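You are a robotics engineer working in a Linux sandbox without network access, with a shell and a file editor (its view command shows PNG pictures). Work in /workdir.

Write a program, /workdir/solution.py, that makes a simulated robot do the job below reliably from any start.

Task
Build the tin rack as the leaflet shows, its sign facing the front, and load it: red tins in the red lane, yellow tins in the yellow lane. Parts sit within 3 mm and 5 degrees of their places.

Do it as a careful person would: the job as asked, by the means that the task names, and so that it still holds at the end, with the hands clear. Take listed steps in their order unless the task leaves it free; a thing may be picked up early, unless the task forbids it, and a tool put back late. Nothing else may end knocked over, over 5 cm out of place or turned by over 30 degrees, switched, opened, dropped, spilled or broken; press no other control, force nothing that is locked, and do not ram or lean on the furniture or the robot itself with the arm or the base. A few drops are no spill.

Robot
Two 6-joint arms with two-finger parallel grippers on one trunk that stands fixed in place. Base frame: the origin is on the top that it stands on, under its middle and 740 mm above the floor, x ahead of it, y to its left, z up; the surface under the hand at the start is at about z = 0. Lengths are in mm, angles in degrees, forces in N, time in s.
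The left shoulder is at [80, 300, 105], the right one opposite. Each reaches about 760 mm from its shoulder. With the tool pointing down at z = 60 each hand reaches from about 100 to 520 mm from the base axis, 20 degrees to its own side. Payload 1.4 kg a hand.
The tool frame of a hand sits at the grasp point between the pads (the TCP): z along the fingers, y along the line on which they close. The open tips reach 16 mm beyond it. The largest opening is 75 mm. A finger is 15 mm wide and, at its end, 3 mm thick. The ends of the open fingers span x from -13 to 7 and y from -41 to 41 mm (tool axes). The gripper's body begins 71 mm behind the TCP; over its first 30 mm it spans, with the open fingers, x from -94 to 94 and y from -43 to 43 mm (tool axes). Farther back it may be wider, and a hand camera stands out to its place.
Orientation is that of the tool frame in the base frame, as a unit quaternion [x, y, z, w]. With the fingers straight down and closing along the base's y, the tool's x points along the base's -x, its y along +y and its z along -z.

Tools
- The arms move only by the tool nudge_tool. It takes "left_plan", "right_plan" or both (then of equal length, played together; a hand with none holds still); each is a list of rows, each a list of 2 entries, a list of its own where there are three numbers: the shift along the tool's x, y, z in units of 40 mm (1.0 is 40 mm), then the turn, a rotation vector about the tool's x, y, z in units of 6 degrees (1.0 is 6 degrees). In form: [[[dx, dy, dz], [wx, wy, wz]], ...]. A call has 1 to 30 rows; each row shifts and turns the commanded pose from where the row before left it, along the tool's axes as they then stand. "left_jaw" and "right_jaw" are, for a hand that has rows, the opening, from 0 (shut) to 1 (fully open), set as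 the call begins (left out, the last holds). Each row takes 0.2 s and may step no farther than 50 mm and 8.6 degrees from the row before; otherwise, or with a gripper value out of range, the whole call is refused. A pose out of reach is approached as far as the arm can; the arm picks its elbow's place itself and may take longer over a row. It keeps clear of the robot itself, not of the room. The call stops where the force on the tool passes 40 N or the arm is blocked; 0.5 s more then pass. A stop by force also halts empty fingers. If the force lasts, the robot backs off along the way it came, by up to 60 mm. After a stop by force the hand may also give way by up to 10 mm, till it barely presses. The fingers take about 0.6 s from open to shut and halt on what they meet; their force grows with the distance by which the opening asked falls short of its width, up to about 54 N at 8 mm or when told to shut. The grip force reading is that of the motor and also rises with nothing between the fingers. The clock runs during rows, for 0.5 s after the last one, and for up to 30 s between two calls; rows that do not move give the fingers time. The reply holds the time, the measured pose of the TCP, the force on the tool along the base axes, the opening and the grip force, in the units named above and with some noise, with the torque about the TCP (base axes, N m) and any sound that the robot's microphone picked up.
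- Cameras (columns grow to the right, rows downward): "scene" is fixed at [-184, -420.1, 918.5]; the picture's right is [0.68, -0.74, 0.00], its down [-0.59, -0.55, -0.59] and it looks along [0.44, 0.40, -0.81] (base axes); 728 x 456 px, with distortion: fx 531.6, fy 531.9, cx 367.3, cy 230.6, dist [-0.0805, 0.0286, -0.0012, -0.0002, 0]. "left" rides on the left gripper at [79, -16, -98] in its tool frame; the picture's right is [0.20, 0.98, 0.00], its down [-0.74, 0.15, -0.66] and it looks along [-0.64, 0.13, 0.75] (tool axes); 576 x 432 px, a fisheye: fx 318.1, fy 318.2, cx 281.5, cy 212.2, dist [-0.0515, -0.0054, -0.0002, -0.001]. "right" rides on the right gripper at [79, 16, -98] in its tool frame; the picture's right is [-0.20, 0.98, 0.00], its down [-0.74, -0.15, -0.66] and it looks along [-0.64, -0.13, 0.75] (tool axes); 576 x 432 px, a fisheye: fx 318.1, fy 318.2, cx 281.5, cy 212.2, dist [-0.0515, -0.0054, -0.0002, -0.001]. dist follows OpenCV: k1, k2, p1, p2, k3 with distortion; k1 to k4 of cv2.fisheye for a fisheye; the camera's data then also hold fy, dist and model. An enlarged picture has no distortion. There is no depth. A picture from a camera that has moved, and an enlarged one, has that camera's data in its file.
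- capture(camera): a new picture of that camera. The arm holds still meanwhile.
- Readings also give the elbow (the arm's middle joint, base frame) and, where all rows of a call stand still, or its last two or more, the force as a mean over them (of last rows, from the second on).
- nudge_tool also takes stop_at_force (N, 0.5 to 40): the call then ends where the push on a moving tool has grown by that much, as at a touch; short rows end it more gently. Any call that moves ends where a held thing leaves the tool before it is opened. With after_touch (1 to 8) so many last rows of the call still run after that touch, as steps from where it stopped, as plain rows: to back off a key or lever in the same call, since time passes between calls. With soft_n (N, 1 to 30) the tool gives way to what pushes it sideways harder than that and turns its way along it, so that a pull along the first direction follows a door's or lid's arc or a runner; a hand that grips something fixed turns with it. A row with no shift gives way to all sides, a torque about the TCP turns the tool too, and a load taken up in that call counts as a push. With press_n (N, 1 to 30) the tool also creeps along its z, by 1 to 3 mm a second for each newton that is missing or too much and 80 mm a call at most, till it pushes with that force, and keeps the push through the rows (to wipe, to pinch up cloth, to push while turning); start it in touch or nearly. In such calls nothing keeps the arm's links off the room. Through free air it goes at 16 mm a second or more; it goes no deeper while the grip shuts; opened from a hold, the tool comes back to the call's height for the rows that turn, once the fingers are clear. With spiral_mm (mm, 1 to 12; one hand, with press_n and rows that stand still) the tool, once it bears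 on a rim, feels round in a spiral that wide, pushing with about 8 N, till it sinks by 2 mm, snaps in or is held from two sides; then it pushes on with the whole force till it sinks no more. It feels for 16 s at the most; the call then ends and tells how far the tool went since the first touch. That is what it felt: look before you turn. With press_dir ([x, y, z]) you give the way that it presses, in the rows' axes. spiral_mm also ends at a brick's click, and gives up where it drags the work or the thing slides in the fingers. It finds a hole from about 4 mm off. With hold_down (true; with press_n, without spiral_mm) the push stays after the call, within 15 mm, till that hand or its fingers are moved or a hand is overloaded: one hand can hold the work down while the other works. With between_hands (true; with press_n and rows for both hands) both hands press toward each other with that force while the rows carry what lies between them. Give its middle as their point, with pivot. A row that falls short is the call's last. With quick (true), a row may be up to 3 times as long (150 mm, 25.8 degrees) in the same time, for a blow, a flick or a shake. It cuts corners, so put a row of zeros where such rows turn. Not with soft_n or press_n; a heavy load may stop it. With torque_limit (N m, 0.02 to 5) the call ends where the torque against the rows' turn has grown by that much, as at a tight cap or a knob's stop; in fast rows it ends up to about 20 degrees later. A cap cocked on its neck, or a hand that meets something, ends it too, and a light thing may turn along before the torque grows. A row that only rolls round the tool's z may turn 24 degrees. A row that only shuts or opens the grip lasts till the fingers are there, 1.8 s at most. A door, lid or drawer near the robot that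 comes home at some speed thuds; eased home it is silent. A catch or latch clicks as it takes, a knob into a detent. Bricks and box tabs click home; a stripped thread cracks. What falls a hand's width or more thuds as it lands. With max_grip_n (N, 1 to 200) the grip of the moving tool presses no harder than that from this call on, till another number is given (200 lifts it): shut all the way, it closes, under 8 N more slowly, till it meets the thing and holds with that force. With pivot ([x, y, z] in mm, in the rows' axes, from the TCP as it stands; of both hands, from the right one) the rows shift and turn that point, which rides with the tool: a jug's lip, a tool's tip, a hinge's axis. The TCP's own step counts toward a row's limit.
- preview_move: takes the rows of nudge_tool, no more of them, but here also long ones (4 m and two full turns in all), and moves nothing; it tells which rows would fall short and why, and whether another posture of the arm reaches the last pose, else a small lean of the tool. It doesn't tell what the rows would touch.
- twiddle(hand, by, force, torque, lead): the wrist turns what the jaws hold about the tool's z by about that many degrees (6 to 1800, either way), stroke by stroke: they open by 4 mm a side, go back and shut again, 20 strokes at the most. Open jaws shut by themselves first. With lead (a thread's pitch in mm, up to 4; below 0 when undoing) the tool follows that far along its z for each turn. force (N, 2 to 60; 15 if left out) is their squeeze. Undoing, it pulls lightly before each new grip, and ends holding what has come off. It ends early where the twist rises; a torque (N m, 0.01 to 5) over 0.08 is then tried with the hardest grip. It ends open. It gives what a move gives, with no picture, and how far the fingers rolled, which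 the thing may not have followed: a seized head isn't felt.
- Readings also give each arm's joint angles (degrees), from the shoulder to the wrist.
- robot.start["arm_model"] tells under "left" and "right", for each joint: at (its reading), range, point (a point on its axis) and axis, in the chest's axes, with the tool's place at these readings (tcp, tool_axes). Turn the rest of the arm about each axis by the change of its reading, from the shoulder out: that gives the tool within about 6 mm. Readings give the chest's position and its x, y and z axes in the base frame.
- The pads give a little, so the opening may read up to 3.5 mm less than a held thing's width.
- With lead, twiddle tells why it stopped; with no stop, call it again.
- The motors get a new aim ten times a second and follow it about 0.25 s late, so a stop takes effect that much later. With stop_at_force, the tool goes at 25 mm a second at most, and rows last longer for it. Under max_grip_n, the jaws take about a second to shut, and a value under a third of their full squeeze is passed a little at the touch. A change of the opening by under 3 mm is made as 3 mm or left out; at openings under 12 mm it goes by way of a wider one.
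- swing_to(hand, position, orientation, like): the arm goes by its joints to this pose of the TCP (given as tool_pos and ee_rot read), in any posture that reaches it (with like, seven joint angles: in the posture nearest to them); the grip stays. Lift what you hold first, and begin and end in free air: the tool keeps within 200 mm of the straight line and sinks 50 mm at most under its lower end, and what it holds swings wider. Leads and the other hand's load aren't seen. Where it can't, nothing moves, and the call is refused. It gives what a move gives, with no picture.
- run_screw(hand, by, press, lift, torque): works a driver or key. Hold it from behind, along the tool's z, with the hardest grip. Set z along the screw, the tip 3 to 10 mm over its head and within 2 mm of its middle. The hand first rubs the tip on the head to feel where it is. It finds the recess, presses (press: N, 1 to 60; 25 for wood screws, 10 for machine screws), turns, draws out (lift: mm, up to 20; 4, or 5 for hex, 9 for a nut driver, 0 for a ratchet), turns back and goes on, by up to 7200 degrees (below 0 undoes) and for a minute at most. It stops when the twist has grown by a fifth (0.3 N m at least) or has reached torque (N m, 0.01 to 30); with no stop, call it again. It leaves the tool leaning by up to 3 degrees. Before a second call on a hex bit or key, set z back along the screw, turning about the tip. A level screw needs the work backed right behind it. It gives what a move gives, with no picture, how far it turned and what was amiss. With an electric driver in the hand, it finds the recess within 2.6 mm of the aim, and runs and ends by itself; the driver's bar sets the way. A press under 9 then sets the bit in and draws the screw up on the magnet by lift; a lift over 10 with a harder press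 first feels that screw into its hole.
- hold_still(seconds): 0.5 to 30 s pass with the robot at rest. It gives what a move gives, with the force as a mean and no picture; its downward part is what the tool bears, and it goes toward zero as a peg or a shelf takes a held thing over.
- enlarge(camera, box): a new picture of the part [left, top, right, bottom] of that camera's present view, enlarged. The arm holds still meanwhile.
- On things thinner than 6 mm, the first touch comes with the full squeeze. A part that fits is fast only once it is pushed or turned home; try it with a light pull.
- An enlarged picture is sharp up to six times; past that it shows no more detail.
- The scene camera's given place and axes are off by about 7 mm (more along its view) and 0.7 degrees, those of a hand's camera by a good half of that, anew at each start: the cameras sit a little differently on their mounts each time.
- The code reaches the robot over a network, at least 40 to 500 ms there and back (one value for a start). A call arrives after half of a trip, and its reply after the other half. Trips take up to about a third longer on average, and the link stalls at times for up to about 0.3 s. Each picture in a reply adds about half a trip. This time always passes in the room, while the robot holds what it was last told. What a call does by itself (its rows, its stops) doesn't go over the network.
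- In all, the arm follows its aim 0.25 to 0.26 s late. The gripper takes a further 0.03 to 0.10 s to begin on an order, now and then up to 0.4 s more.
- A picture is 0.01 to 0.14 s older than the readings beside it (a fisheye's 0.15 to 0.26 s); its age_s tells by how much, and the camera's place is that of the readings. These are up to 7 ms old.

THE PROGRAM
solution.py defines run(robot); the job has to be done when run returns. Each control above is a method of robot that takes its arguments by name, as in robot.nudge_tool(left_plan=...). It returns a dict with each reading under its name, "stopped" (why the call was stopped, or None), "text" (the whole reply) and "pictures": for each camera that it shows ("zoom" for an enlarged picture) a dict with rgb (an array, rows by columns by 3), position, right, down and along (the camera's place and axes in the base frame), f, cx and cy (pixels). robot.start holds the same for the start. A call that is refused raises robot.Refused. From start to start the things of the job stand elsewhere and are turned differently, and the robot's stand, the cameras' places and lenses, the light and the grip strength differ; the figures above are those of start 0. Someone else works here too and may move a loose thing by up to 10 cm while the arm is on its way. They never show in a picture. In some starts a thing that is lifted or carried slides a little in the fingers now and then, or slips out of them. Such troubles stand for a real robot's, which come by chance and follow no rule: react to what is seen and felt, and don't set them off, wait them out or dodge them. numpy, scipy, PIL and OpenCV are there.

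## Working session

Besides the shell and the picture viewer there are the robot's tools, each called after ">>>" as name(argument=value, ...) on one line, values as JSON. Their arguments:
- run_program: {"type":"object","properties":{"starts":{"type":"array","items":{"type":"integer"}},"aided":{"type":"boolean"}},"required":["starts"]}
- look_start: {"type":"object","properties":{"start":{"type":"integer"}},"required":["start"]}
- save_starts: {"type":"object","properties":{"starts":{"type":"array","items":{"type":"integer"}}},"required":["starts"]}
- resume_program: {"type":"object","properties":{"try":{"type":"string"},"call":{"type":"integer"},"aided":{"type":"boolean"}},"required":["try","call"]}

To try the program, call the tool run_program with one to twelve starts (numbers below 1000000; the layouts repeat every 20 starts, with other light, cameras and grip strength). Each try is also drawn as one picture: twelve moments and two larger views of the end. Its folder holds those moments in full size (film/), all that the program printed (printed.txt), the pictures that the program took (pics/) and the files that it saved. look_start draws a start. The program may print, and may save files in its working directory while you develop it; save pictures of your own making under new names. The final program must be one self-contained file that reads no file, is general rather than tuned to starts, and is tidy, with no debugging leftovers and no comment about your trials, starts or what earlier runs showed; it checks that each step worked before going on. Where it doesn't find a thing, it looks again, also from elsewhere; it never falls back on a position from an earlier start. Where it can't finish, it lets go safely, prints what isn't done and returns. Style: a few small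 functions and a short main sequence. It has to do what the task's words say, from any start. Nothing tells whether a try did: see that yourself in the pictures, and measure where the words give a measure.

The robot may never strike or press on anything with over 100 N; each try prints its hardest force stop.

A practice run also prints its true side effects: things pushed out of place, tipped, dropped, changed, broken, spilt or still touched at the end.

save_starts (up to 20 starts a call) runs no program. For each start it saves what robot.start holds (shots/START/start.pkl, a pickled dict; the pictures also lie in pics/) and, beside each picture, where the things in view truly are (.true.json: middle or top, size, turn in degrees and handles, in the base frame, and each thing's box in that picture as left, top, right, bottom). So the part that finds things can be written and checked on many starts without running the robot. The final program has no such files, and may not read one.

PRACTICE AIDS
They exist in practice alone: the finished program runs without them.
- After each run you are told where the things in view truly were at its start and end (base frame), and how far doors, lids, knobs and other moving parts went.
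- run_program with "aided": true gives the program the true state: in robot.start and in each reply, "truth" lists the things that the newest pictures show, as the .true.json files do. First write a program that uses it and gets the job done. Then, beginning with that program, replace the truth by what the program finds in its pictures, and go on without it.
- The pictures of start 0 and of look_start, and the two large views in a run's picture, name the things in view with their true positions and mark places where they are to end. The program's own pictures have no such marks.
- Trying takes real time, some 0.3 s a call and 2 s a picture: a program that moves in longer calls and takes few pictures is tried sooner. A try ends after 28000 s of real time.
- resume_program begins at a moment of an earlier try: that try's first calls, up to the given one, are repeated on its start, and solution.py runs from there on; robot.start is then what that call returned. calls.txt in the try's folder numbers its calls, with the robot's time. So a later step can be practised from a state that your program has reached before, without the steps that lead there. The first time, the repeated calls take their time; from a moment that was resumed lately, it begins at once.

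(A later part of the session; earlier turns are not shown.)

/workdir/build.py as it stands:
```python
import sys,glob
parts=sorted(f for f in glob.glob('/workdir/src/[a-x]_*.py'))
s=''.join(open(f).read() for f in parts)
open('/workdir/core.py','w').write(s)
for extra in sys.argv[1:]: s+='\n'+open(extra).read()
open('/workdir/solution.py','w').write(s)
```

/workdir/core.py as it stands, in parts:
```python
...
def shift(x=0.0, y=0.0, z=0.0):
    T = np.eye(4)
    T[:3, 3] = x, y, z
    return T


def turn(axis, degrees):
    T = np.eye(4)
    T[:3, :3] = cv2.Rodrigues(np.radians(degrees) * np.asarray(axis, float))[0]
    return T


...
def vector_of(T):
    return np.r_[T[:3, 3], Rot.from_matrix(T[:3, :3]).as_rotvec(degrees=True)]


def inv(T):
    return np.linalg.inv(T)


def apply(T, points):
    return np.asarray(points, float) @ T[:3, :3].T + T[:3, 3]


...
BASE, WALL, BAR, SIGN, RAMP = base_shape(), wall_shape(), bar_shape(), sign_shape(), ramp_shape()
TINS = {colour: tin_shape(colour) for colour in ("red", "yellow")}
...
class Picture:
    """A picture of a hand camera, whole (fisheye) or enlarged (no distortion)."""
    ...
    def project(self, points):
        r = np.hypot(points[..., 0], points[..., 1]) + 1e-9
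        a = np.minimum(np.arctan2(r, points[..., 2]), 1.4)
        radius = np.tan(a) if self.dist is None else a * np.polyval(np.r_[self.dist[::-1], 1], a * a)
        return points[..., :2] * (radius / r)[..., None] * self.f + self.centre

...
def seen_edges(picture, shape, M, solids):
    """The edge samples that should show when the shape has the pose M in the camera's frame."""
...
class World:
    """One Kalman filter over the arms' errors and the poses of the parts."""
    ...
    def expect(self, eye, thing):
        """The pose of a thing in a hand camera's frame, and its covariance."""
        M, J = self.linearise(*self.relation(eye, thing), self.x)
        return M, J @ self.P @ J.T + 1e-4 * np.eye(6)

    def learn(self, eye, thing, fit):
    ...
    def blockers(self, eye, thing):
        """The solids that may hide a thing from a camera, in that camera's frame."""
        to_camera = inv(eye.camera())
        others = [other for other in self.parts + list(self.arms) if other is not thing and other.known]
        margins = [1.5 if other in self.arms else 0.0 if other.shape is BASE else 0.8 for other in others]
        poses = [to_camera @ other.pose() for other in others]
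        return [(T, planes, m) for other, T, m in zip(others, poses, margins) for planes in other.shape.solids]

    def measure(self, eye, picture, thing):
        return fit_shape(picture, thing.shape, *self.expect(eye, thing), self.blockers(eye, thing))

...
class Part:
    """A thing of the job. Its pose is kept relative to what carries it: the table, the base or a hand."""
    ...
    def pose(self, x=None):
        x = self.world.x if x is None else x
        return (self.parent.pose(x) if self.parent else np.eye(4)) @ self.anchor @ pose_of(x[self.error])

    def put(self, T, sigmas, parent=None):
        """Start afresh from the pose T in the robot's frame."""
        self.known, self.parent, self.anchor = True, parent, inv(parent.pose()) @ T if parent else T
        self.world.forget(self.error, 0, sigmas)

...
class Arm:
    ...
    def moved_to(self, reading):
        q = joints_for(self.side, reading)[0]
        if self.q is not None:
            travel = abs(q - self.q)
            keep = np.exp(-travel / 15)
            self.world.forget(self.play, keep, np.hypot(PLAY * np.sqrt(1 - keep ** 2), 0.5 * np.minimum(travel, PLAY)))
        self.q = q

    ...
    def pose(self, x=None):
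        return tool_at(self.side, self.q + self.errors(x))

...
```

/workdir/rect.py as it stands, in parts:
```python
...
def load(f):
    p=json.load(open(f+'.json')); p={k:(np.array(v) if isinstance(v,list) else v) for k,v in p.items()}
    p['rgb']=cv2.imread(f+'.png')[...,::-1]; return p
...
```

```bash
cd /workdir && cat src/c_vision.py src/d_world.py
```

```text
# ---------------------------------------------------------------- pictures and edges

def sample(image, uv):
    uv = uv.astype(np.float32)
    return cv2.remap(image, uv[..., 0], uv[..., 1], cv2.INTER_LINEAR, borderMode=cv2.BORDER_REPLICATE)


class Picture:
    """A picture of a hand camera, whole (fisheye) or enlarged (no distortion)."""

    def __init__(self, data):
        self.image = cv2.GaussianBlur(data["rgb"].astype(np.float32), (0, 0), 0.7)
        self.f, self.centre = np.array([data["f"], data.get("fy", data["f"])]), np.array([data["cx"], data["cy"]])
        self.dist = data["dist"] if data.get("model") == "fisheye" else None
        self.pose = shift(*data["position"])
        self.pose[:3, :3] = Rot.from_matrix(np.c_[data["right"], data["down"], data["along"]]).as_matrix()

    def project(self, points):
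        r = np.hypot(points[..., 0], points[..., 1]) + 1e-9
        a = np.minimum(np.arctan2(r, points[..., 2]), 1.4)
        radius = np.tan(a) if self.dist is None else a * np.polyval(np.r_[self.dist[::-1], 1], a * a)
        return points[..., :2] * (radius / r)[..., None] * self.f + self.centre

    def shows(self, points):
        uv = self.project(points)
        inside = (uv > 4).all(-1) & (uv < np.array(self.image.shape[1::-1]) - 5).all(-1)
        return inside & (points[..., 2] > 0.54 * np.linalg.norm(points, axis=-1))


def hidden(points, solids):
    """Which points, in the camera's frame, lie behind one of the solids: (pose, planes, margin) each."""
    covered = np.zeros(len(points), bool)
    for T, planes, margin in solids:
        normals = planes[:, :3] @ T[:3, :3].T
        at_lens = planes[:, 3] - normals @ T[:3, 3] - margin
        slope = points @ normals.T + 1e-12
        reach = -at_lens / slope
        covered |= np.where(slope < 0, reach, 0).max(1) < np.minimum(np.where(slope > 0, reach, 1).min(1), 1)
    return covered


def seen_edges(picture, shape, M, solids):
    """The edge samples that should show when the shape has the pose M in the camera's frame."""
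    edges = shape.edges
    to_lens = inv(M)[:3, 3] - edges[:, :3]
    scale = picture.f[0] / (to_lens ** 2).sum(1)
    a, b = (to_lens * edges[:, 6:9]).sum(1) * scale, (to_lens * edges[:, 9:]).sum(1) * scale
    edges = edges[((a * b <= 0) | (np.minimum(a, b) > 3)) & picture.shows(apply(M, edges[:, :3]))]
    own = [] if shape.name == "hand" else [(M, planes, -0.4) for planes in shape.solids]
    return edges[~hidden(apply(M, edges[:, :3]), solids + own)]


def edge_profiles(picture, M, edges, reach, step):
    """Contrast across each edge sample, and how a small move of the shape shifts the sample across."""
    points = apply(M, edges[:, :3])
    uv = picture.project(points)
    G = np.stack([picture.project(points + 0.1 * M[:3, i]) - uv for i in range(3)], -1) * 10
    along = np.einsum("nij,nj->ni", G, edges[:, 3:6])
    along /= np.linalg.norm(along, axis=1, keepdims=True) + 1e-9
    across = along[:, ::-1] * [-1, 1]
    g = np.einsum("ni,nij->nj", across, G)
    offsets = np.arange(-reach - step, reach + 1.1 * step, step)
    line = uv[:, None] + offsets[:, None] * across[:, None]
    colours = sum(sample(picture.image, line + a * along[:, None]) for a in (-1.5, 0, 1.5)) / 3
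    contrast = np.linalg.norm(colours[:, 2:] - colours[:, :-2], axis=2) / (2 * step)
    return offsets[1:-1], contrast, np.c_[g, np.radians(np.cross(edges[:, :3], g))]


def search_pose(picture, shape, guess, cov, solids, rng):
    """The pose with the most contrast along the shape's edges, among ever closer random draws."""
    M, root, W = guess, np.linalg.cholesky(cov), inv(cov)
    for _ in range(6):
        edges = seen_edges(picture, shape, M, solids)
        edges = edges[::len(edges) // 250 + 1]
        if len(edges) < 8:
            break
        _, contrast, J = edge_profiles(picture, M, edges, 60, 1.0)
        spread = np.sqrt(((J @ root) ** 2).sum(1).mean())
        if spread < 0.5:
            break
        blur = np.clip(spread / 4, 0.7, 4)
        gain = cv2.GaussianBlur(contrast / (contrast + 8), (1, 2 * int(3 * blur) + 1)[::-1], blur)
        gain -= cv2.blur(gain, (2 * int(4 * blur) + 5, 1))
        draws = np.vstack([np.zeros(6), rng.standard_normal((3000, 6)) @ root.T])
        score = gain[np.arange(len(J)), np.clip(np.rint(draws @ J.T).astype(int) + 60, 0, 120)].mean(1)
        total = draws + vector_of(inv(guess) @ M)
        M = M @ pose_of(draws[np.argmax(score - 0.002 / blur * ((total @ W) * total).sum(1))])
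        root = root @ np.linalg.cholesky(inv(np.eye(6) + root.T @ J.T @ J @ root / len(J) / (0.3 * spread) ** 2))
    return M


Fit = namedtuple("Fit", "pose information gradient share count")


def refine_pose(picture, shape, M, guess, cov, solids):
    """Robust least squares from the shape's edges to the nearest edges of the picture."""
    W = inv(cov)
    for reach in (4, 3, 2, 2):
        edges = seen_edges(picture, shape, M, solids)
        if len(edges) < 8:
            return Fit(guess, np.zeros((6, 6)), np.zeros(6), 0.0, len(edges))
        offsets, contrast, J = edge_profiles(picture, M, edges, reach + 1, 0.5)
        inner = contrast[:, 1:-1]
        peaks = inner * (inner >= contrast[:, :-2]) * (inner >= contrast[:, 2:])
        k = (peaks * np.exp(-0.5 * (offsets[1:-1] / reach) ** 2)).argmax(1) + 1
        a, b, c = (contrast[np.arange(len(k)), k + i] for i in (-1, 0, 1))
        found = offsets[k] + np.clip(0.25 * (a - c) / np.minimum(a - 2 * b + c, -1e-6), -0.5, 0.5)
        strength = b / (b + 8) * (peaks.max(1) > 2.5)
        step, start = np.zeros(6), vector_of(inv(guess) @ M)
        for _ in range(6):
            w = strength / (1 + ((found - J @ step) / (0.25 * reach + 0.1)) ** 2) ** 2 / EDGE_NOISE ** 2
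            H = J.T @ (J * w[:, None])
            step = np.linalg.solve(H + W, J.T @ (w * found) - W @ start)
        M = M @ pose_of(step)
    error = found - J @ step
    return Fit(M, H, J.T @ (w * error), np.mean((abs(error) < 1) & (strength > 0)), len(edges))


def fit_shape(picture, shape, guess, cov, solids):
    rng, fits = np.random.default_rng(0), [refine_pose(picture, shape, guess, guess, cov, solids)]
    while len(fits) < 2 or len(fits) < 6 and max(fit.share for fit in fits) < 0.9:
        fits.append(refine_pose(picture, shape, search_pose(picture, shape, guess, cov, solids, rng), guess, cov, solids))
    most = max(fit.count for fit in fits)
    return max(fits, key=lambda fit: fit.share * (fit.count / max(most, 1)) ** 0.3)


EDGE_NOISE = 0.8


# ---------------------------------------------------------------- what is known of arms and parts

class World:
    """One Kalman filter over the arms' errors and the poses of the parts."""

    def __init__(self, robot):
        self.robot, self.x, self.P, self.parts = robot, np.zeros(0), np.zeros((0, 0)), []
        self.left, self.right = Arm(self, "left"), Arm(self, "right")
        self.arms, self.surroundings = (self.left, self.right), standing_things()

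    def unknowns(self, sigmas):
        index = len(self.x) + np.arange(len(sigmas))
        self.x, self.P = np.r_[self.x, np.zeros(len(sigmas))], block_diag(self.P, np.diag(np.square(sigmas)))
        return index

    def forget(self, index, keep, sigmas):
        """Keep only a share of what is known of some unknowns, and add new doubt."""
        keep = np.broadcast_to(keep, len(index))
        self.x[index] *= keep
        self.P[index] *= keep[:, None]
        self.P[:, index] *= keep
        self.P[index, index] += np.square(sigmas)

    def linearise(self, relation, index, x):
        M = relation(x)
        J = np.zeros((6, len(x)))
        for i in index:
            J[:, i] = vector_of(inv(M) @ relation(x + 0.01 * (np.arange(len(x)) == i))) * 100
        return M, J

    def relation(self, eye, thing):
        return (lambda x: inv(eye.camera(x)) @ thing.pose(x)), np.unique(np.r_[eye.chain(), eye.mount_error, thing.chain()])

    def expect(self, eye, thing):
        """The pose of a thing in a hand camera's frame, and its covariance."""
        M, J = self.linearise(*self.relation(eye, thing), self.x)
        return M, J @ self.P @ J.T + 1e-4 * np.eye(6)

    def learn(self, eye, thing, fit):
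        damp = inv(np.eye(6) + fit.information @ FIT_FLOOR)
        H, g, x = damp @ fit.information, damp @ fit.gradient, self.x
        for _ in range(3):
            M, J = self.linearise(*self.relation(eye, thing), x)
            K = self.P @ J.T @ inv(np.eye(6) + H @ J @ self.P @ J.T)
            x = self.x + K @ (g - H @ (vector_of(inv(fit.pose) @ M) - J @ (x - self.x)))
        P = self.P - K @ H @ J @ self.P
        self.x, self.P = x, (P + P.T) / 2

    def blockers(self, eye, thing):
        """The solids that may hide a thing from a camera, in that camera's frame."""
        to_camera = inv(eye.camera())
        others = [other for other in self.parts + list(self.arms) if other is not thing and other.known]
        margins = [1.5 if other in self.arms else 0.0 if other.shape is BASE else 0.8 for other in others]
        poses = [to_camera @ other.pose() for other in others]
        return [(T, planes, m) for other, T, m in zip(others, poses, margins) for planes in other.shape.solids]

    def measure(self, eye, picture, thing):
        return fit_shape(picture, thing.shape, *self.expect(eye, thing), self.blockers(eye, thing))

    def see(self, eye, picture, thing, least=0.6):
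        """Fit a thing in a picture and learn from it if enough of its edges are there."""
        fit = self.measure(eye, picture, thing)
        good = fit.share >= least and fit.count >= 20
        if good:
            self.learn(eye, thing, fit)
        return good


FIT_FLOOR = np.diag([0.1, 0.1, 0.1, 0.04, 0.04, 0.04]) ** 2


class Part:
    """A thing of the job. Its pose is kept relative to what carries it: the table, the base or a hand."""

    def __init__(self, world, shape):
        self.world, self.shape, self.known, self.parent, self.anchor = world, shape, False, None, np.eye(4)
        self.error = world.unknowns(np.ones(6))
        world.parts.append(self)

    def chain(self):
        return np.r_[self.error, self.parent.chain()] if self.parent else self.error

    def pose(self, x=None):
        x = self.world.x if x is None else x
        return (self.parent.pose(x) if self.parent else np.eye(4)) @ self.anchor @ pose_of(x[self.error])

    def put(self, T, sigmas, parent=None):
        """Start afresh from the pose T in the robot's frame."""
        self.known, self.parent, self.anchor = True, parent, inv(parent.pose()) @ T if parent else T
        self.world.forget(self.error, 0, sigmas)

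    def doubt(self, sigmas):
        self.world.forget(self.error, 1, sigmas)
```

```bash
cd /workdir && cat src/e_arm.py src/f_plan.py exp_survey.py
```

```text
class Arm:
    """An arm with its gripper and camera. Poses are true ones: the joints' errors are allowed for."""
    known = True

    def __init__(self, world, side):
        self.world, self.side, self.opening, self.q, self.held = world, side, None, None, None
        self.offset = world.unknowns([1.5, 1.5, 1.5, 1.5, 1.5, 3.5])
        self.play = world.unknowns(PLAY)
        self.mount_error = world.unknowns([2.5, 2.5, 4.5, 0.3, 0.3, 0.3])
        self.note(world.robot.start)
        self.mount = inv(tool_at(side, self.q)) @ Picture(world.robot.start["pictures"][side]).pose

    def note(self, reply):
        T = shift(*reply[self.side + "_tool_pos"])
        T[:3, :3] = Rot.from_quat(reply[self.side + "_ee_rot"]).as_matrix()
        self.moved_to(T)
        self.force = np.array(reply.get(self.side + "_mean force", reply[self.side + "_wrist_force"]))
        self.opening = reply[self.side + "_finger_gap"]
        self.shape = hand_shape(self.opening)

    def moved_to(self, reading):
        q = joints_for(self.side, reading)[0]
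        if self.q is not None:
            travel = abs(q - self.q)
            keep = np.exp(-travel / 15)
            self.world.forget(self.play, keep, np.hypot(PLAY * np.sqrt(1 - keep ** 2), 0.5 * np.minimum(travel, PLAY)))
        self.q = q

    def chain(self):
        return np.r_[self.offset, self.play]

    def errors(self, x=None):
        x = self.world.x if x is None else x
        return x[self.offset] + x[self.play]

    def pose(self, x=None):
        return tool_at(self.side, self.q + self.errors(x))

    def camera(self, x=None):
        x = self.world.x if x is None else x
        return self.pose(x) @ self.mount @ pose_of(x[self.mount_error])

    def joints(self, T):
        """The readings at which the tool truly has the pose T."""
        return joints_for(self.side, T)[0] - self.errors()

    def play_rows(self, path, opening=None, **options):
        """Run through a list of joint readings, one row each. Returns why it stopped, or None."""
        poses = [tool_at(self.side, q) for q in [self.q] + list(path)]
        steps = [vector_of(inv(a) @ b) for a, b in zip(poses, poses[1:])]
        rows = [[(v[:3] / 40).tolist(), (v[3:] / 6).tolist()] for v in steps]
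        if opening is not None:
            options[self.side + "_jaw"] = opening / 75
        for i in range(0, len(rows), 30):
            reply = self.world.robot.nudge_tool(**{self.side + "_plan": rows[i:i + 30]}, **options)
            for arm in self.world.arms:
                arm.note(reply)
            if reply["stopped"]:
                return reply["stopped"]

    def line(self, T, step=25.0, rest=0, **options):
        """Move the tool straight to the pose T."""
        here = self.pose()
        v = vector_of(inv(here) @ T)
        n = int(max(np.linalg.norm(v[:3]) / step, np.linalg.norm(v[3:]) / (step / 4))) + 1
        path = [self.joints(blend(here, T, (i + 1) / n)) for i in range(n)]
        return self.play_rows(path + path[-1:] * rest, **options)

    def swing(self, route, **options):
        """Move by the joints through a list of joint readings."""
        path = [self.q]
        for q in route:
            path += stations(self.side, path[-1], q, 30)
        return self.play_rows(path[1:] + path[-1:], **options)

    def snap(self, box=None):
        robot = self.world.robot
        reply = robot.capture(camera=self.side) if box is None else robot.enlarge(camera=self.side, box=box)
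        picture = Picture(reply["pictures"][self.side if box is None else "zoom"])
        self.moved_to(picture.pose @ inv(self.mount))
        return picture


PLAY = np.array([0.2, 0.25, 0.25, 0.2, 0.15, 0.2])


def stations(side, a, b, step):
    """Joint readings from a (left out) to b, no more than step mm and step / 4 degrees apart at the tool."""
    n = 1
    while True:
        path = [a + (b - a) * i / n for i in range(n + 1)]
        poses = [tool_at(side, q) for q in path]
        moves = np.array([vector_of(inv(p) @ q) for p, q in zip(poses, poses[1:])])
        worst = max(np.linalg.norm(moves[:, :3], axis=1).max(), 4 * np.linalg.norm(moves[:, 3:], axis=1).max())
        if worst <= step:
            return path[1:]
        n = int(n * worst / step) + 1


# ---------------------------------------------------------------- keeping clear

class Obstacles:
    """All that an arm has to keep clear of, as convex solids in the robot's frame."""

    def __init__(self, arm, ignore=()):
        world = arm.world
        other = next(a for a in world.arms if a is not arm)
        solids = list(world.surroundings) + arm_solids(other)
        for part in world.parts:
            if part.known and part.parent is not arm and part not in ignore:
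                to_part = inv(part.pose())
                solids += [planes @ to_part for planes in part.shape.solids]
        self.arm, self.planes = arm, np.vstack(solids)
        self.starts = np.cumsum([0] + [len(planes) for planes in solids[:-1]])
        carried = [apply(inv(arm.pose()) @ part.pose(), part.shape.rim) for part in world.parts if part.parent is arm]
        self.points = np.vstack([arm.shape.rim] + carried)

    def gap(self, T, points=None):
        """The least distance to an obstacle with the tool at T; below 0 inside one."""
        points = apply(T, self.points if points is None else points)
        return np.maximum.reduceat(points @ self.planes[:, :3].T + self.planes[:, 3], self.starts, axis=1).min()

    def gap_at(self, q):
        return self.gap(tool_at(self.arm.side, q + self.arm.errors()))


def arm_solids(arm):
    cube = corners(*[(-1, 1)] * 3)
    joints = [T[:3, 3] for T in links(arm.side, arm.q)]
    bones = [hull(np.vstack([a + 45 * cube, b + 45 * cube])) for a, b in zip(joints[1:4], joints[2:5])]
    return bones + [hull(apply(arm.pose(), arm.shape.rim))]


def standing_things(base_at=None):
    """The table, the camera mast, the arms' feet and the leaflet. Till the parts are found, a slab covers them all."""
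    x, y, wide = (310, 60, 330) if base_at is None else (max(base_at[0], 310), base_at[1], 260)
    solids = [corners((-300, 900), (-900, 900), (-99, 0)), corners((-200, 35), (-60, 60), (0, 900)),
              corners((20, 105), (245, 355), (0, 150)), corners((20, 105), (-355, -245), (0, 150)),
              np.vstack([corners((x + 130, 750), (y - wide, y + wide), [0]), corners((x + 290, 750), (y - wide, y + wide), [280])])]
    if base_at is None:
        solids.append(corners((100, 700), (-600, 800), (0, 95)))
    return [hull(points) for points in solids]


def travel(arm, goal, margin=15.0, **options):
    """Go by the joints to the readings goal, raising the hand on the way as far as is needed."""
    obstacles, rng = Obstacles(arm), np.random.default_rng(1)
    ends = [(tool_at(arm.side, q)[:3, 3], obstacles.gap_at(q) - 1) for q in (arm.q, goal)]

    def shortfall(route):
        worst = 0.0
        for a, b in zip([arm.q] + route, route):
            for q in stations(arm.side, a, b, 20):
                at = tool_at(arm.side, q)[:3, 3]
                wanted = min([margin] + [gap + 0.15 * np.linalg.norm(at - end) for end, gap in ends])
                worst = max(worst, wanted - obstacles.gap_at(q))
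        return worst

    best = (shortfall([goal]), [goal])
    for size in np.linspace(3, 40, 60):
        if best[0] <= 0:
            break
        lift = size * (np.array([0, -0.7, 0, 0, 0, 0]) + rng.normal(0, [0.1, 0.3, 0.5, 0.5, 0.2, 0]))
        shares = [(0.5,), (0.0, 1.0), (0.2, 0.8)][rng.integers(3)]
        route = [np.clip(arm.q + (goal - arm.q) * s + lift, LIMITS[:, 0] + 3, LIMITS[:, 1] - 3) for s in shares] + [goal]
        best = min(best, (shortfall(route), route), key=lambda option: option[0])
    return arm.swing(best[1], **options)


def vantage(arm, point, distance, bearing=None, seed=0, margin=30.0):
    """Joint readings from which the camera has the point in the free upper half of its picture."""
    rng, obstacles, options = np.random.default_rng(seed), Obstacles(arm), []
    for _ in range(2500):
        azimuth = rng.uniform(-180, 180) if bearing is None else bearing + rng.uniform(-20, 20)
        slant, reach = rng.uniform(5, 65), distance * rng.uniform(0.6, 1.2)
        sight = shift(*point) @ turn(Z, azimuth) @ turn(Y, 180 - slant) @ turn(Z, rng.uniform(0, 180))
        T = sight @ shift(z=-reach) @ turn(X, -VIEW_ABOVE_AXIS) @ inv(arm.mount)
        q = arm.joints(T)
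        if room_of(q) > 4:
            cost = slant / 30 + 3 * abs(reach / distance - 1) + np.linalg.norm(q - arm.q) / 200 + abs(q[4]) / 100
            options.append((cost, T, q))
    options.sort(key=lambda option: option[0])
    return next((q for _, T, q in options if obstacles.gap(T) > margin), None)


VIEW_ABOVE_AXIS = 19.0
import pickle
def run(robot):
    w=World(robot); log=[]
    for arm in w.arms:
        arm.line(arm.pose()@shift(60,0,-35))
    for arm,pts in ((w.left,[((320,50,20),380),((320,300,40),330),((320,430,40),330)]),(w.right,[((320,50,20),380),((320,-180,30),380),((300,-400,20),380),((530,-350,20),380)])):
        for pt,d in pts:
            q=vantage(arm,pt,d)
            travel(arm,q)
            p=robot.capture(camera=arm.side)['pictures'][arm.side]
            log.append(dict(side=arm.side,pic=p))
    pickle.dump(dict(log=log,start=robot.start),open('log.pkl','wb'))
```

```bash
cd /workdir && cat dev.py mont.py && ls runs/009_start3 runs/009_start3/pics && python3 - <<'E'
import pickle
d=pickle.load(open('runs/009_start3/log.pkl','rb'))
print(d['start'].keys())
print(d['start']['truth'])
print({k:(v if k!='rgb' else v.shape) for k,v in d['log'][0]['pic'].items()})
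E
```

```text
exec(open('/workdir/src/a_geom.py').read())
import pickle
class Arm:
    def __init__(s,robot,side):
        s.robot,s.side=robot,side; s.note(robot.start)
    def note(s,r):
        s.r=r; s.pose=shift(*r[s.side+'_tool_pos']); s.pose[:3,:3]=Rot.from_quat(r[s.side+'_ee_rot']).as_matrix()
        s.gap=r[s.side+'_finger_gap']; s.force=np.array(r[s.side+'_wrist_force'])
    def rows(s,poses,jaw=None,**kw):
        rows=[];prev=s.pose
        for T in poses:
            v=vector_of(inv(prev)@T); rows.append([(v[:3]/40).tolist(),(v[3:]/6).tolist()]); prev=T
        for i in range(0,len(rows),30):
            a={s.side+'_plan':rows[i:i+30]}
            if jaw is not None: a[s.side+'_jaw']=jaw/75
            s.note(s.robot.nudge_tool(**a,**kw))
            if s.r['stopped']: print('stopped',s.r['stopped']); break
    def line(s,T,step=30,ang=6,rest=0,**kw):
        v=vector_of(inv(s.pose)@T); n=int(max(np.linalg.norm(v[:3])/step,np.linalg.norm(v[3:])/ang))+1
        s.rows([blend(s.pose,T,(i+1)/n) for i in range(n)]+[T]*rest,**kw)
    def joints(s,T,**kw):
        q0=joints_for(s.side,s.pose)[0]; q1,m=joints_for(s.side,T)
        n=2
        while True:
            P=[tool_at(s.side,q0+(q1-q0)*i/n) for i in range(n+1)]
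            V=np.array([vector_of(inv(a)@b) for a,b in zip(P,P[1:])])
            if np.linalg.norm(V[:,:3],axis=1).max()<35 and np.linalg.norm(V[:,3:],axis=1).max()<8: break
            n+=1
        s.rows(P[1:]+[T],**kw)
import sys,cv2,numpy as np
def mont(files,out,cols=2,scale=1.0,gamma=1.0):
    ims=[cv2.imread(f) if isinstance(f,str) else f for f in files]
    h=max(i.shape[0] for i in ims); w=max(i.shape[1] for i in ims)
    ims=[cv2.copyMakeBorder(i,0,h-i.shape[0],0,w-i.shape[1],cv2.BORDER_CONSTANT) for i in ims]
    while len(ims)%cols: ims.append(ims[0]*0)
    m=np.vstack([np.hstack(ims[j:j+cols]) for j in range(0,len(ims),cols)])
    if gamma!=1: m=(255*(m/255.)**gamma).astype(np.uint8)
    if scale!=1: m=cv2.resize(m,None,fx=scale,fy=scale,interpolation=cv2.INTER_AREA)
    cv2.imwrite(out,m)
if __name__=='__main__':
    mont(sys.argv[5:],sys.argv[1],int(sys.argv[2]),float(sys.argv[3]),float(sys.argv[4]))
runs/009_start3:
calls.txt
film
film.png
log.pkl
pics
printed.txt
solution.py

runs/009_start3/pics:
000_left.json
000_left.png
000_right.json
000_right.png
000_scene.json
000_scene.png
005_left.json
005_left.png
007_left.json
007_left.png
010_left.json
010_left.png
012_right.json
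012_right.png
015_right.json
015_right.png
017_right.json
017_right.png
020_right.json
020_right.png
dict_keys(['stopped', 'text', 'time', 'left_tool_pos', 'left_ee_rot', 'left_wrist_force', 'left_wrist_torque', 'left_finger_gap', 'left_finger_force', 'left_joint angles', 'left_elbow', 'right_tool_pos', 'right_ee_rot', 'right_wrist_force', 'right_wrist_torque', 'right_finger_gap', 'right_finger_force', 'right_joint angles', 'right_elbow', 'chest position', 'chest axes', 'truth', 'pictures', 'arm_model'])
[{'name': 'tin rack base', 'centre': [318.0, 132.0, 11.0], 'size': [200.0, 244.0, 21.0], 'yaw': -85.0, 'tilt': 0, 'foot_top_z': [0.0, 21.0]}, {'name': 'lane wall', 'centre': [333.0, 517.0, 51.0], 'size': [6.0, 210.0, 83.0], 'yaw': -88.0, 'tilt': 0, 'foot_top_z': [9.0, 92.0]}, {'name': 'lane wall', 'centre': [335.0, 471.0, 51.0], 'size': [6.0, 210.0, 83.0], 'yaw': -88.0, 'tilt': 0, 'foot_top_z': [9.0, 92.0]}, {'name': 'lane wall', 'centre': [337.0, 425.0, 51.0], 'size': [6.0, 210.0, 83.0], 'yaw': -88.0, 'tilt': 0, 'foot_top_z': [9.0, 92.0]}, {'name': 'cross bar', 'centre': [339.0, 379.0, 27.0], 'size': [196.0, 6.0, 36.0], 'yaw': 2.0, 'tilt': 0, 'foot_top_z': [9.0, 45.0]}, {'name': 'cross bar', 'centre': [341.0, 333.0, 27.0], 'size': [196.0, 6.0, 36.0], 'yaw': 2.0, 'tilt': 0, 'foot_top_z': [9.0, 45.0]}, {'name': 'lane ramp', 'centre': [556.0, -334.0, 16.0], 'size': [34.0, 152.0, 32.0], 'yaw': 80.0, 'tilt': 0, 'foot_top_z': [0.0, 32.0]}, {'name': 'lane ramp', 'centre': [287.0, -364.0, 23.0], 'size': [34.0, 152.0, 32.0], 'yaw': -10.0, 'tilt': 5, 'foot_top_z': [0.0, 46.0]}, {'name': 'tomato paste tin', 'centre': [239.0, -76.0, 36.0], 'size': [53.0, 53.0, 70.0], 'yaw': -83.0, 'tilt': 90, 'foot_top_z': [9.0, 62.0]}, {'name': 'tomato paste tin', 'centre': [327.0, -73.0, 36.0], 'size':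 [53.0, 53.0, 70.0], 'yaw': -83.0, 'tilt': 90, 'foot_top_z': [9.0, 62.0]}, {'name': 'tomato paste tin', 'centre': [415.0, -69.0, 36.0], 'size': [53.0, 53.0, 70.0], 'yaw': -83.0, 'tilt': 90, 'foot_top_z': [9.0, 62.0]}, {'name': 'chilli paste tin', 'centre': [243.0, -176.0, 36.0], 'size': [53.0, 53.0, 70.0], 'yaw': -83.0, 'tilt': 90, 'foot_top_z': [9.0, 62.0]}, {'name': 'chilli paste tin', 'centre': [331.0, -173.0, 36.0], 'size': [53.0, 53.0, 70.0], 'yaw': -83.0, 'tilt': 90, 'foot_top_z': [9.0, 62.0]}, {'name': 'chilli paste tin', 'centre': [419.0, -169.0, 36.0], 'size': [53.0, 53.0, 70.0], 'yaw': -83.0, 'tilt': 90, 'foot_top_z': [9.0, 62.0]}, {'name': 'rack sign', 'centre': [343.0, 287.0, 27.0], 'size': [140.0, 3.0, 36.0], 'yaw': 2.0, 'tilt': 0, 'foot_top_z': [9.0, 45.0]}, {'name': 'plywood parts board', 'centre': [338.0, 402.0, 15.0], 'size': [270.0, 280.0, 29.0], 'yaw': -88.0, 'tilt': 0, 'foot_top_z': [0.0, 29.0]}]
{'position': array([199.1,  43.8, 382.7]), 'right': array([-0.9455,  0.1027, -0.309 ]), 'down': array([-0.0177,  0.9313,  0.3639]), 'along': array([ 0.3252,  0.3496, -0.8787]), 'f': 318.1, 'cx': 281.5, 'cy': 212.2, 'fy': 318.2, 'dist': array([-0.0515, -0.0054, -0.0002, -0.001 ]), 'model': 'fisheye', 'age_s': 0.219, 'rgb': (432, 576, 3)}
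```

View /workdir/start0/pics/000_scene.png

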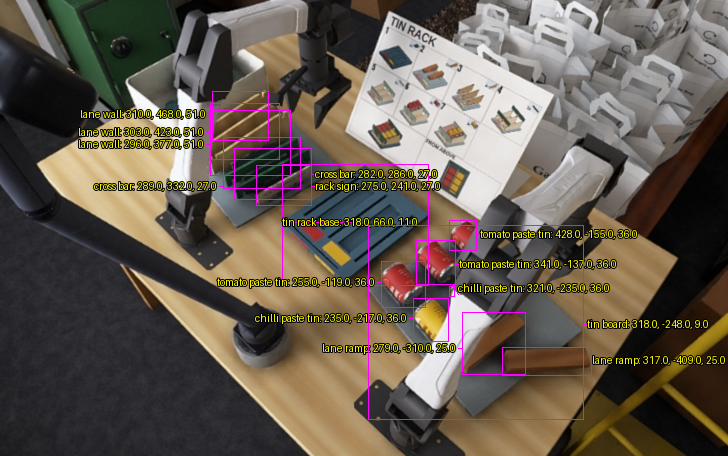

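```bash
cd /workdir && cat > devlib.py <<'E'
import pickle, sys, time
sys.path.insert(0,'/workdir')
from core import *
import core
np.set_printoptions(precision=2,suppress=True,linewidth=170)
class Fake:
    def __init__(s,start): s.start=start
def truth_pose(t):
    """shape, pose (may be ambiguous for ramps)"""
    n=t['name']; c=np.array(t['centre'],float); yaw=t['yaw']; z0=t['foot_top_z'][0]
    if n=='tin rack base': return BASE, shift(c[0],c[1],z0)@turn(Z,yaw)
    if n=='lane wall': return WALL, shift(c[0],c[1],z0)@turn(Z,yaw+90)
    if n=='cross bar': return BAR, shift(c[0],c[1],z0)@turn(Z,yaw)
    if n=='rack sign': return SIGN, shift(c[0],c[1],z0)@turn(Z,yaw)
    if n=='lane ramp': return RAMP, shift(c[0],c[1],c[2]-16)@turn(Z,yaw+90)
    if n=='tomato paste tin': return TINS['red'], shift(*c)@turn(Z,yaw)
    if n=='chilli paste tin': return TINS['yellow'], shift(*c)@turn(Z,yaw)
    return None,None
def draw(img,picture,shape,M,solids,s=1,colour=(0,255,0)):
    e=seen_edges(picture,shape,M,solids)
    for u,v in picture.project(apply(M,e[:,:3])):
        cv2.circle(img,(int((u+0.5)*s*16-8),int((v+0.5)*s*16-8)),10,colour,-1,cv2.LINE_AA,4)
def canvas(data,s=2,gamma=0.7):
    im=cv2.resize(data['rgb'][...,::-1],None,fx=s,fy=s,interpolation=cv2.INTER_CUBIC)
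    return (255*(im/255.)**gamma).astype(np.uint8)
E
cat > t8.py <<'E'
from devlib import *
for st in map(int,sys.argv[1:]):
    d=pickle.load(open(f'runs/009_start{st}/log.pkl','rb'))
    w=World(Fake(d['start']))
    t0=time.process_time()
    for arm in w.arms:
        pic=Picture(d['start']['pictures'][arm.side])
        f=w.measure(arm,pic,arm); w.learn(arm,arm,f)
        print(arm.side,'fingers',round(f.share,2),f.count,w.x[arm.mount_error],np.sqrt(np.diag(w.P))[arm.mount_error])
    parts=[]
    for t in d['start']['truth']:
        sh,T=truth_pose(t)
        if sh is None: continue
        p=Part(w,sh); p.put(T,[3,3,.3,.1,.1,1.5] if sh is not RAMP else [3,3,5,3,3,2]); p.true=T; parts.append(p)
    for i,l in enumerate(d['log']):
        arm=getattr(w,l['side']); pic=Picture(l['pic']); arm.moved_to(pic.pose@inv(arm.mount))
        img=canvas(l['pic'])
        out=[]
        for p in parts:
            M,C=w.expect(arm,p)
            if len(seen_edges(pic,p.shape,M,w.blockers(arm,p)))<30: continue
            f=w.measure(arm,pic,p)
            if f.share>0.6: w.learn(arm,p,f)
            out.append(f'{p.shape.name[:4]} {f.share:.2f}/{f.count}')
            draw(img,pic,p.shape,f.pose,w.blockers(arm,p),2,(0,255,0) if f.share>0.6 else (0,0,255))
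        print(i,l['side'],' '.join(out))
        cv2.imwrite(f'v/f{st}_{i}.png',img)
    for p in parts: print(p.shape.name,vector_of(inv(p.true)@p.pose()))
    for arm in w.arms: print(w.x[arm.offset])
    print('cpu',time.process_time()-t0)
E
python3 build.py && python3 t8.py 3
```

```text
left fingers 0.95 74 [ 0.9  -3.09 -0.57  0.02 -0.12 -0.32] [0.68 0.38 0.39 0.19 0.25 0.17]
right fingers 0.96 74 [ 1.84  3.51 -9.12  0.15  0.13  0.23] [0.72 0.46 0.39 0.21 0.26 0.18]
0 left base 0.99/746 wall 0.84/85 cros 0.77/148 cros 0.85/197 red  0.89/35 red  0.78/51 sign 0.94/119
1 left base 1.00/309 wall 0.98/94 wall 1.00/110 wall 0.73/205 cros 0.56/227 cros 0.79/230 sign 0.65/121
2 left base 1.00/461 wall 0.72/222 wall 0.95/241 wall 0.71/206 cros 0.74/125 cros 0.96/171 sign 0.80/127
3 right base 1.00/554 red  0.85/54 red  0.84/74 red  0.70/70 yell 0.74/69 yell 0.80/69
4 right ramp 0.97/198 ramp 0.97/207 red  0.97/76 red  0.98/52 red  0.92/38 yell 0.87/76 yell 0.54/76 yell 0.65/74
5 right ramp 0.94/139 yell 0.79/73
6 right ramp 0.74/152 ramp 0.96/194 yell 0.97/36 yell 0.41/64 yell 0.68/34
base [ 0.36  0.08 -0.12 -0.21  0.06  0.3 ]
wall [-0.56  0.66  0.08  0.02  0.02  0.19]
wall [-0.53  0.51  0.06  0.08  0.05  0.35]
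wall [-0.65  0.05 -0.47 -0.08  0.07  0.32]
cross bar [-4.84 -5.9  -0.11 -0.    0.03  0.61]
cross bar [0.36 0.05 0.27 0.02 0.04 0.72]
ramp [-0.94  2.01  4.32  0.97  2.41 -0.19]
ramp [-2.3  -0.68  5.4   0.56 -1.99 -0.55]
red tin [ 0.93  0.56  0.1   0.    0.01 -3.52]
red tin [ 0.9   0.8   0.05  0.   -0.   -3.05]
red tin [ 0.8  -0.27  0.03  0.    0.01 -2.02]
yellow tin [-0.08  1.28 -0.01 -0.   -0.01 -4.05]
yellow tin [-2.4   2.11 -0.03  0.    0.   -0.59]
yellow tin [-0.18  0.4  -0.13  0.    0.01 -1.78]
sign [ 0.66  0.37  0.29 -0.    0.02  0.76]
[ 0.63  0.17  0.23  0.8  -0.52  1.99]
[-0.   -0.24  0.03  0.24 -0.98 -0.33]
cpu 12.446392803
```

```bash
cd /workdir && python3 mont.py v/a.png 2 0.85 1 v/f3_1.png v/f3_2.png v/f3_4.png v/f3_6.png
```

```text
(no output)
```

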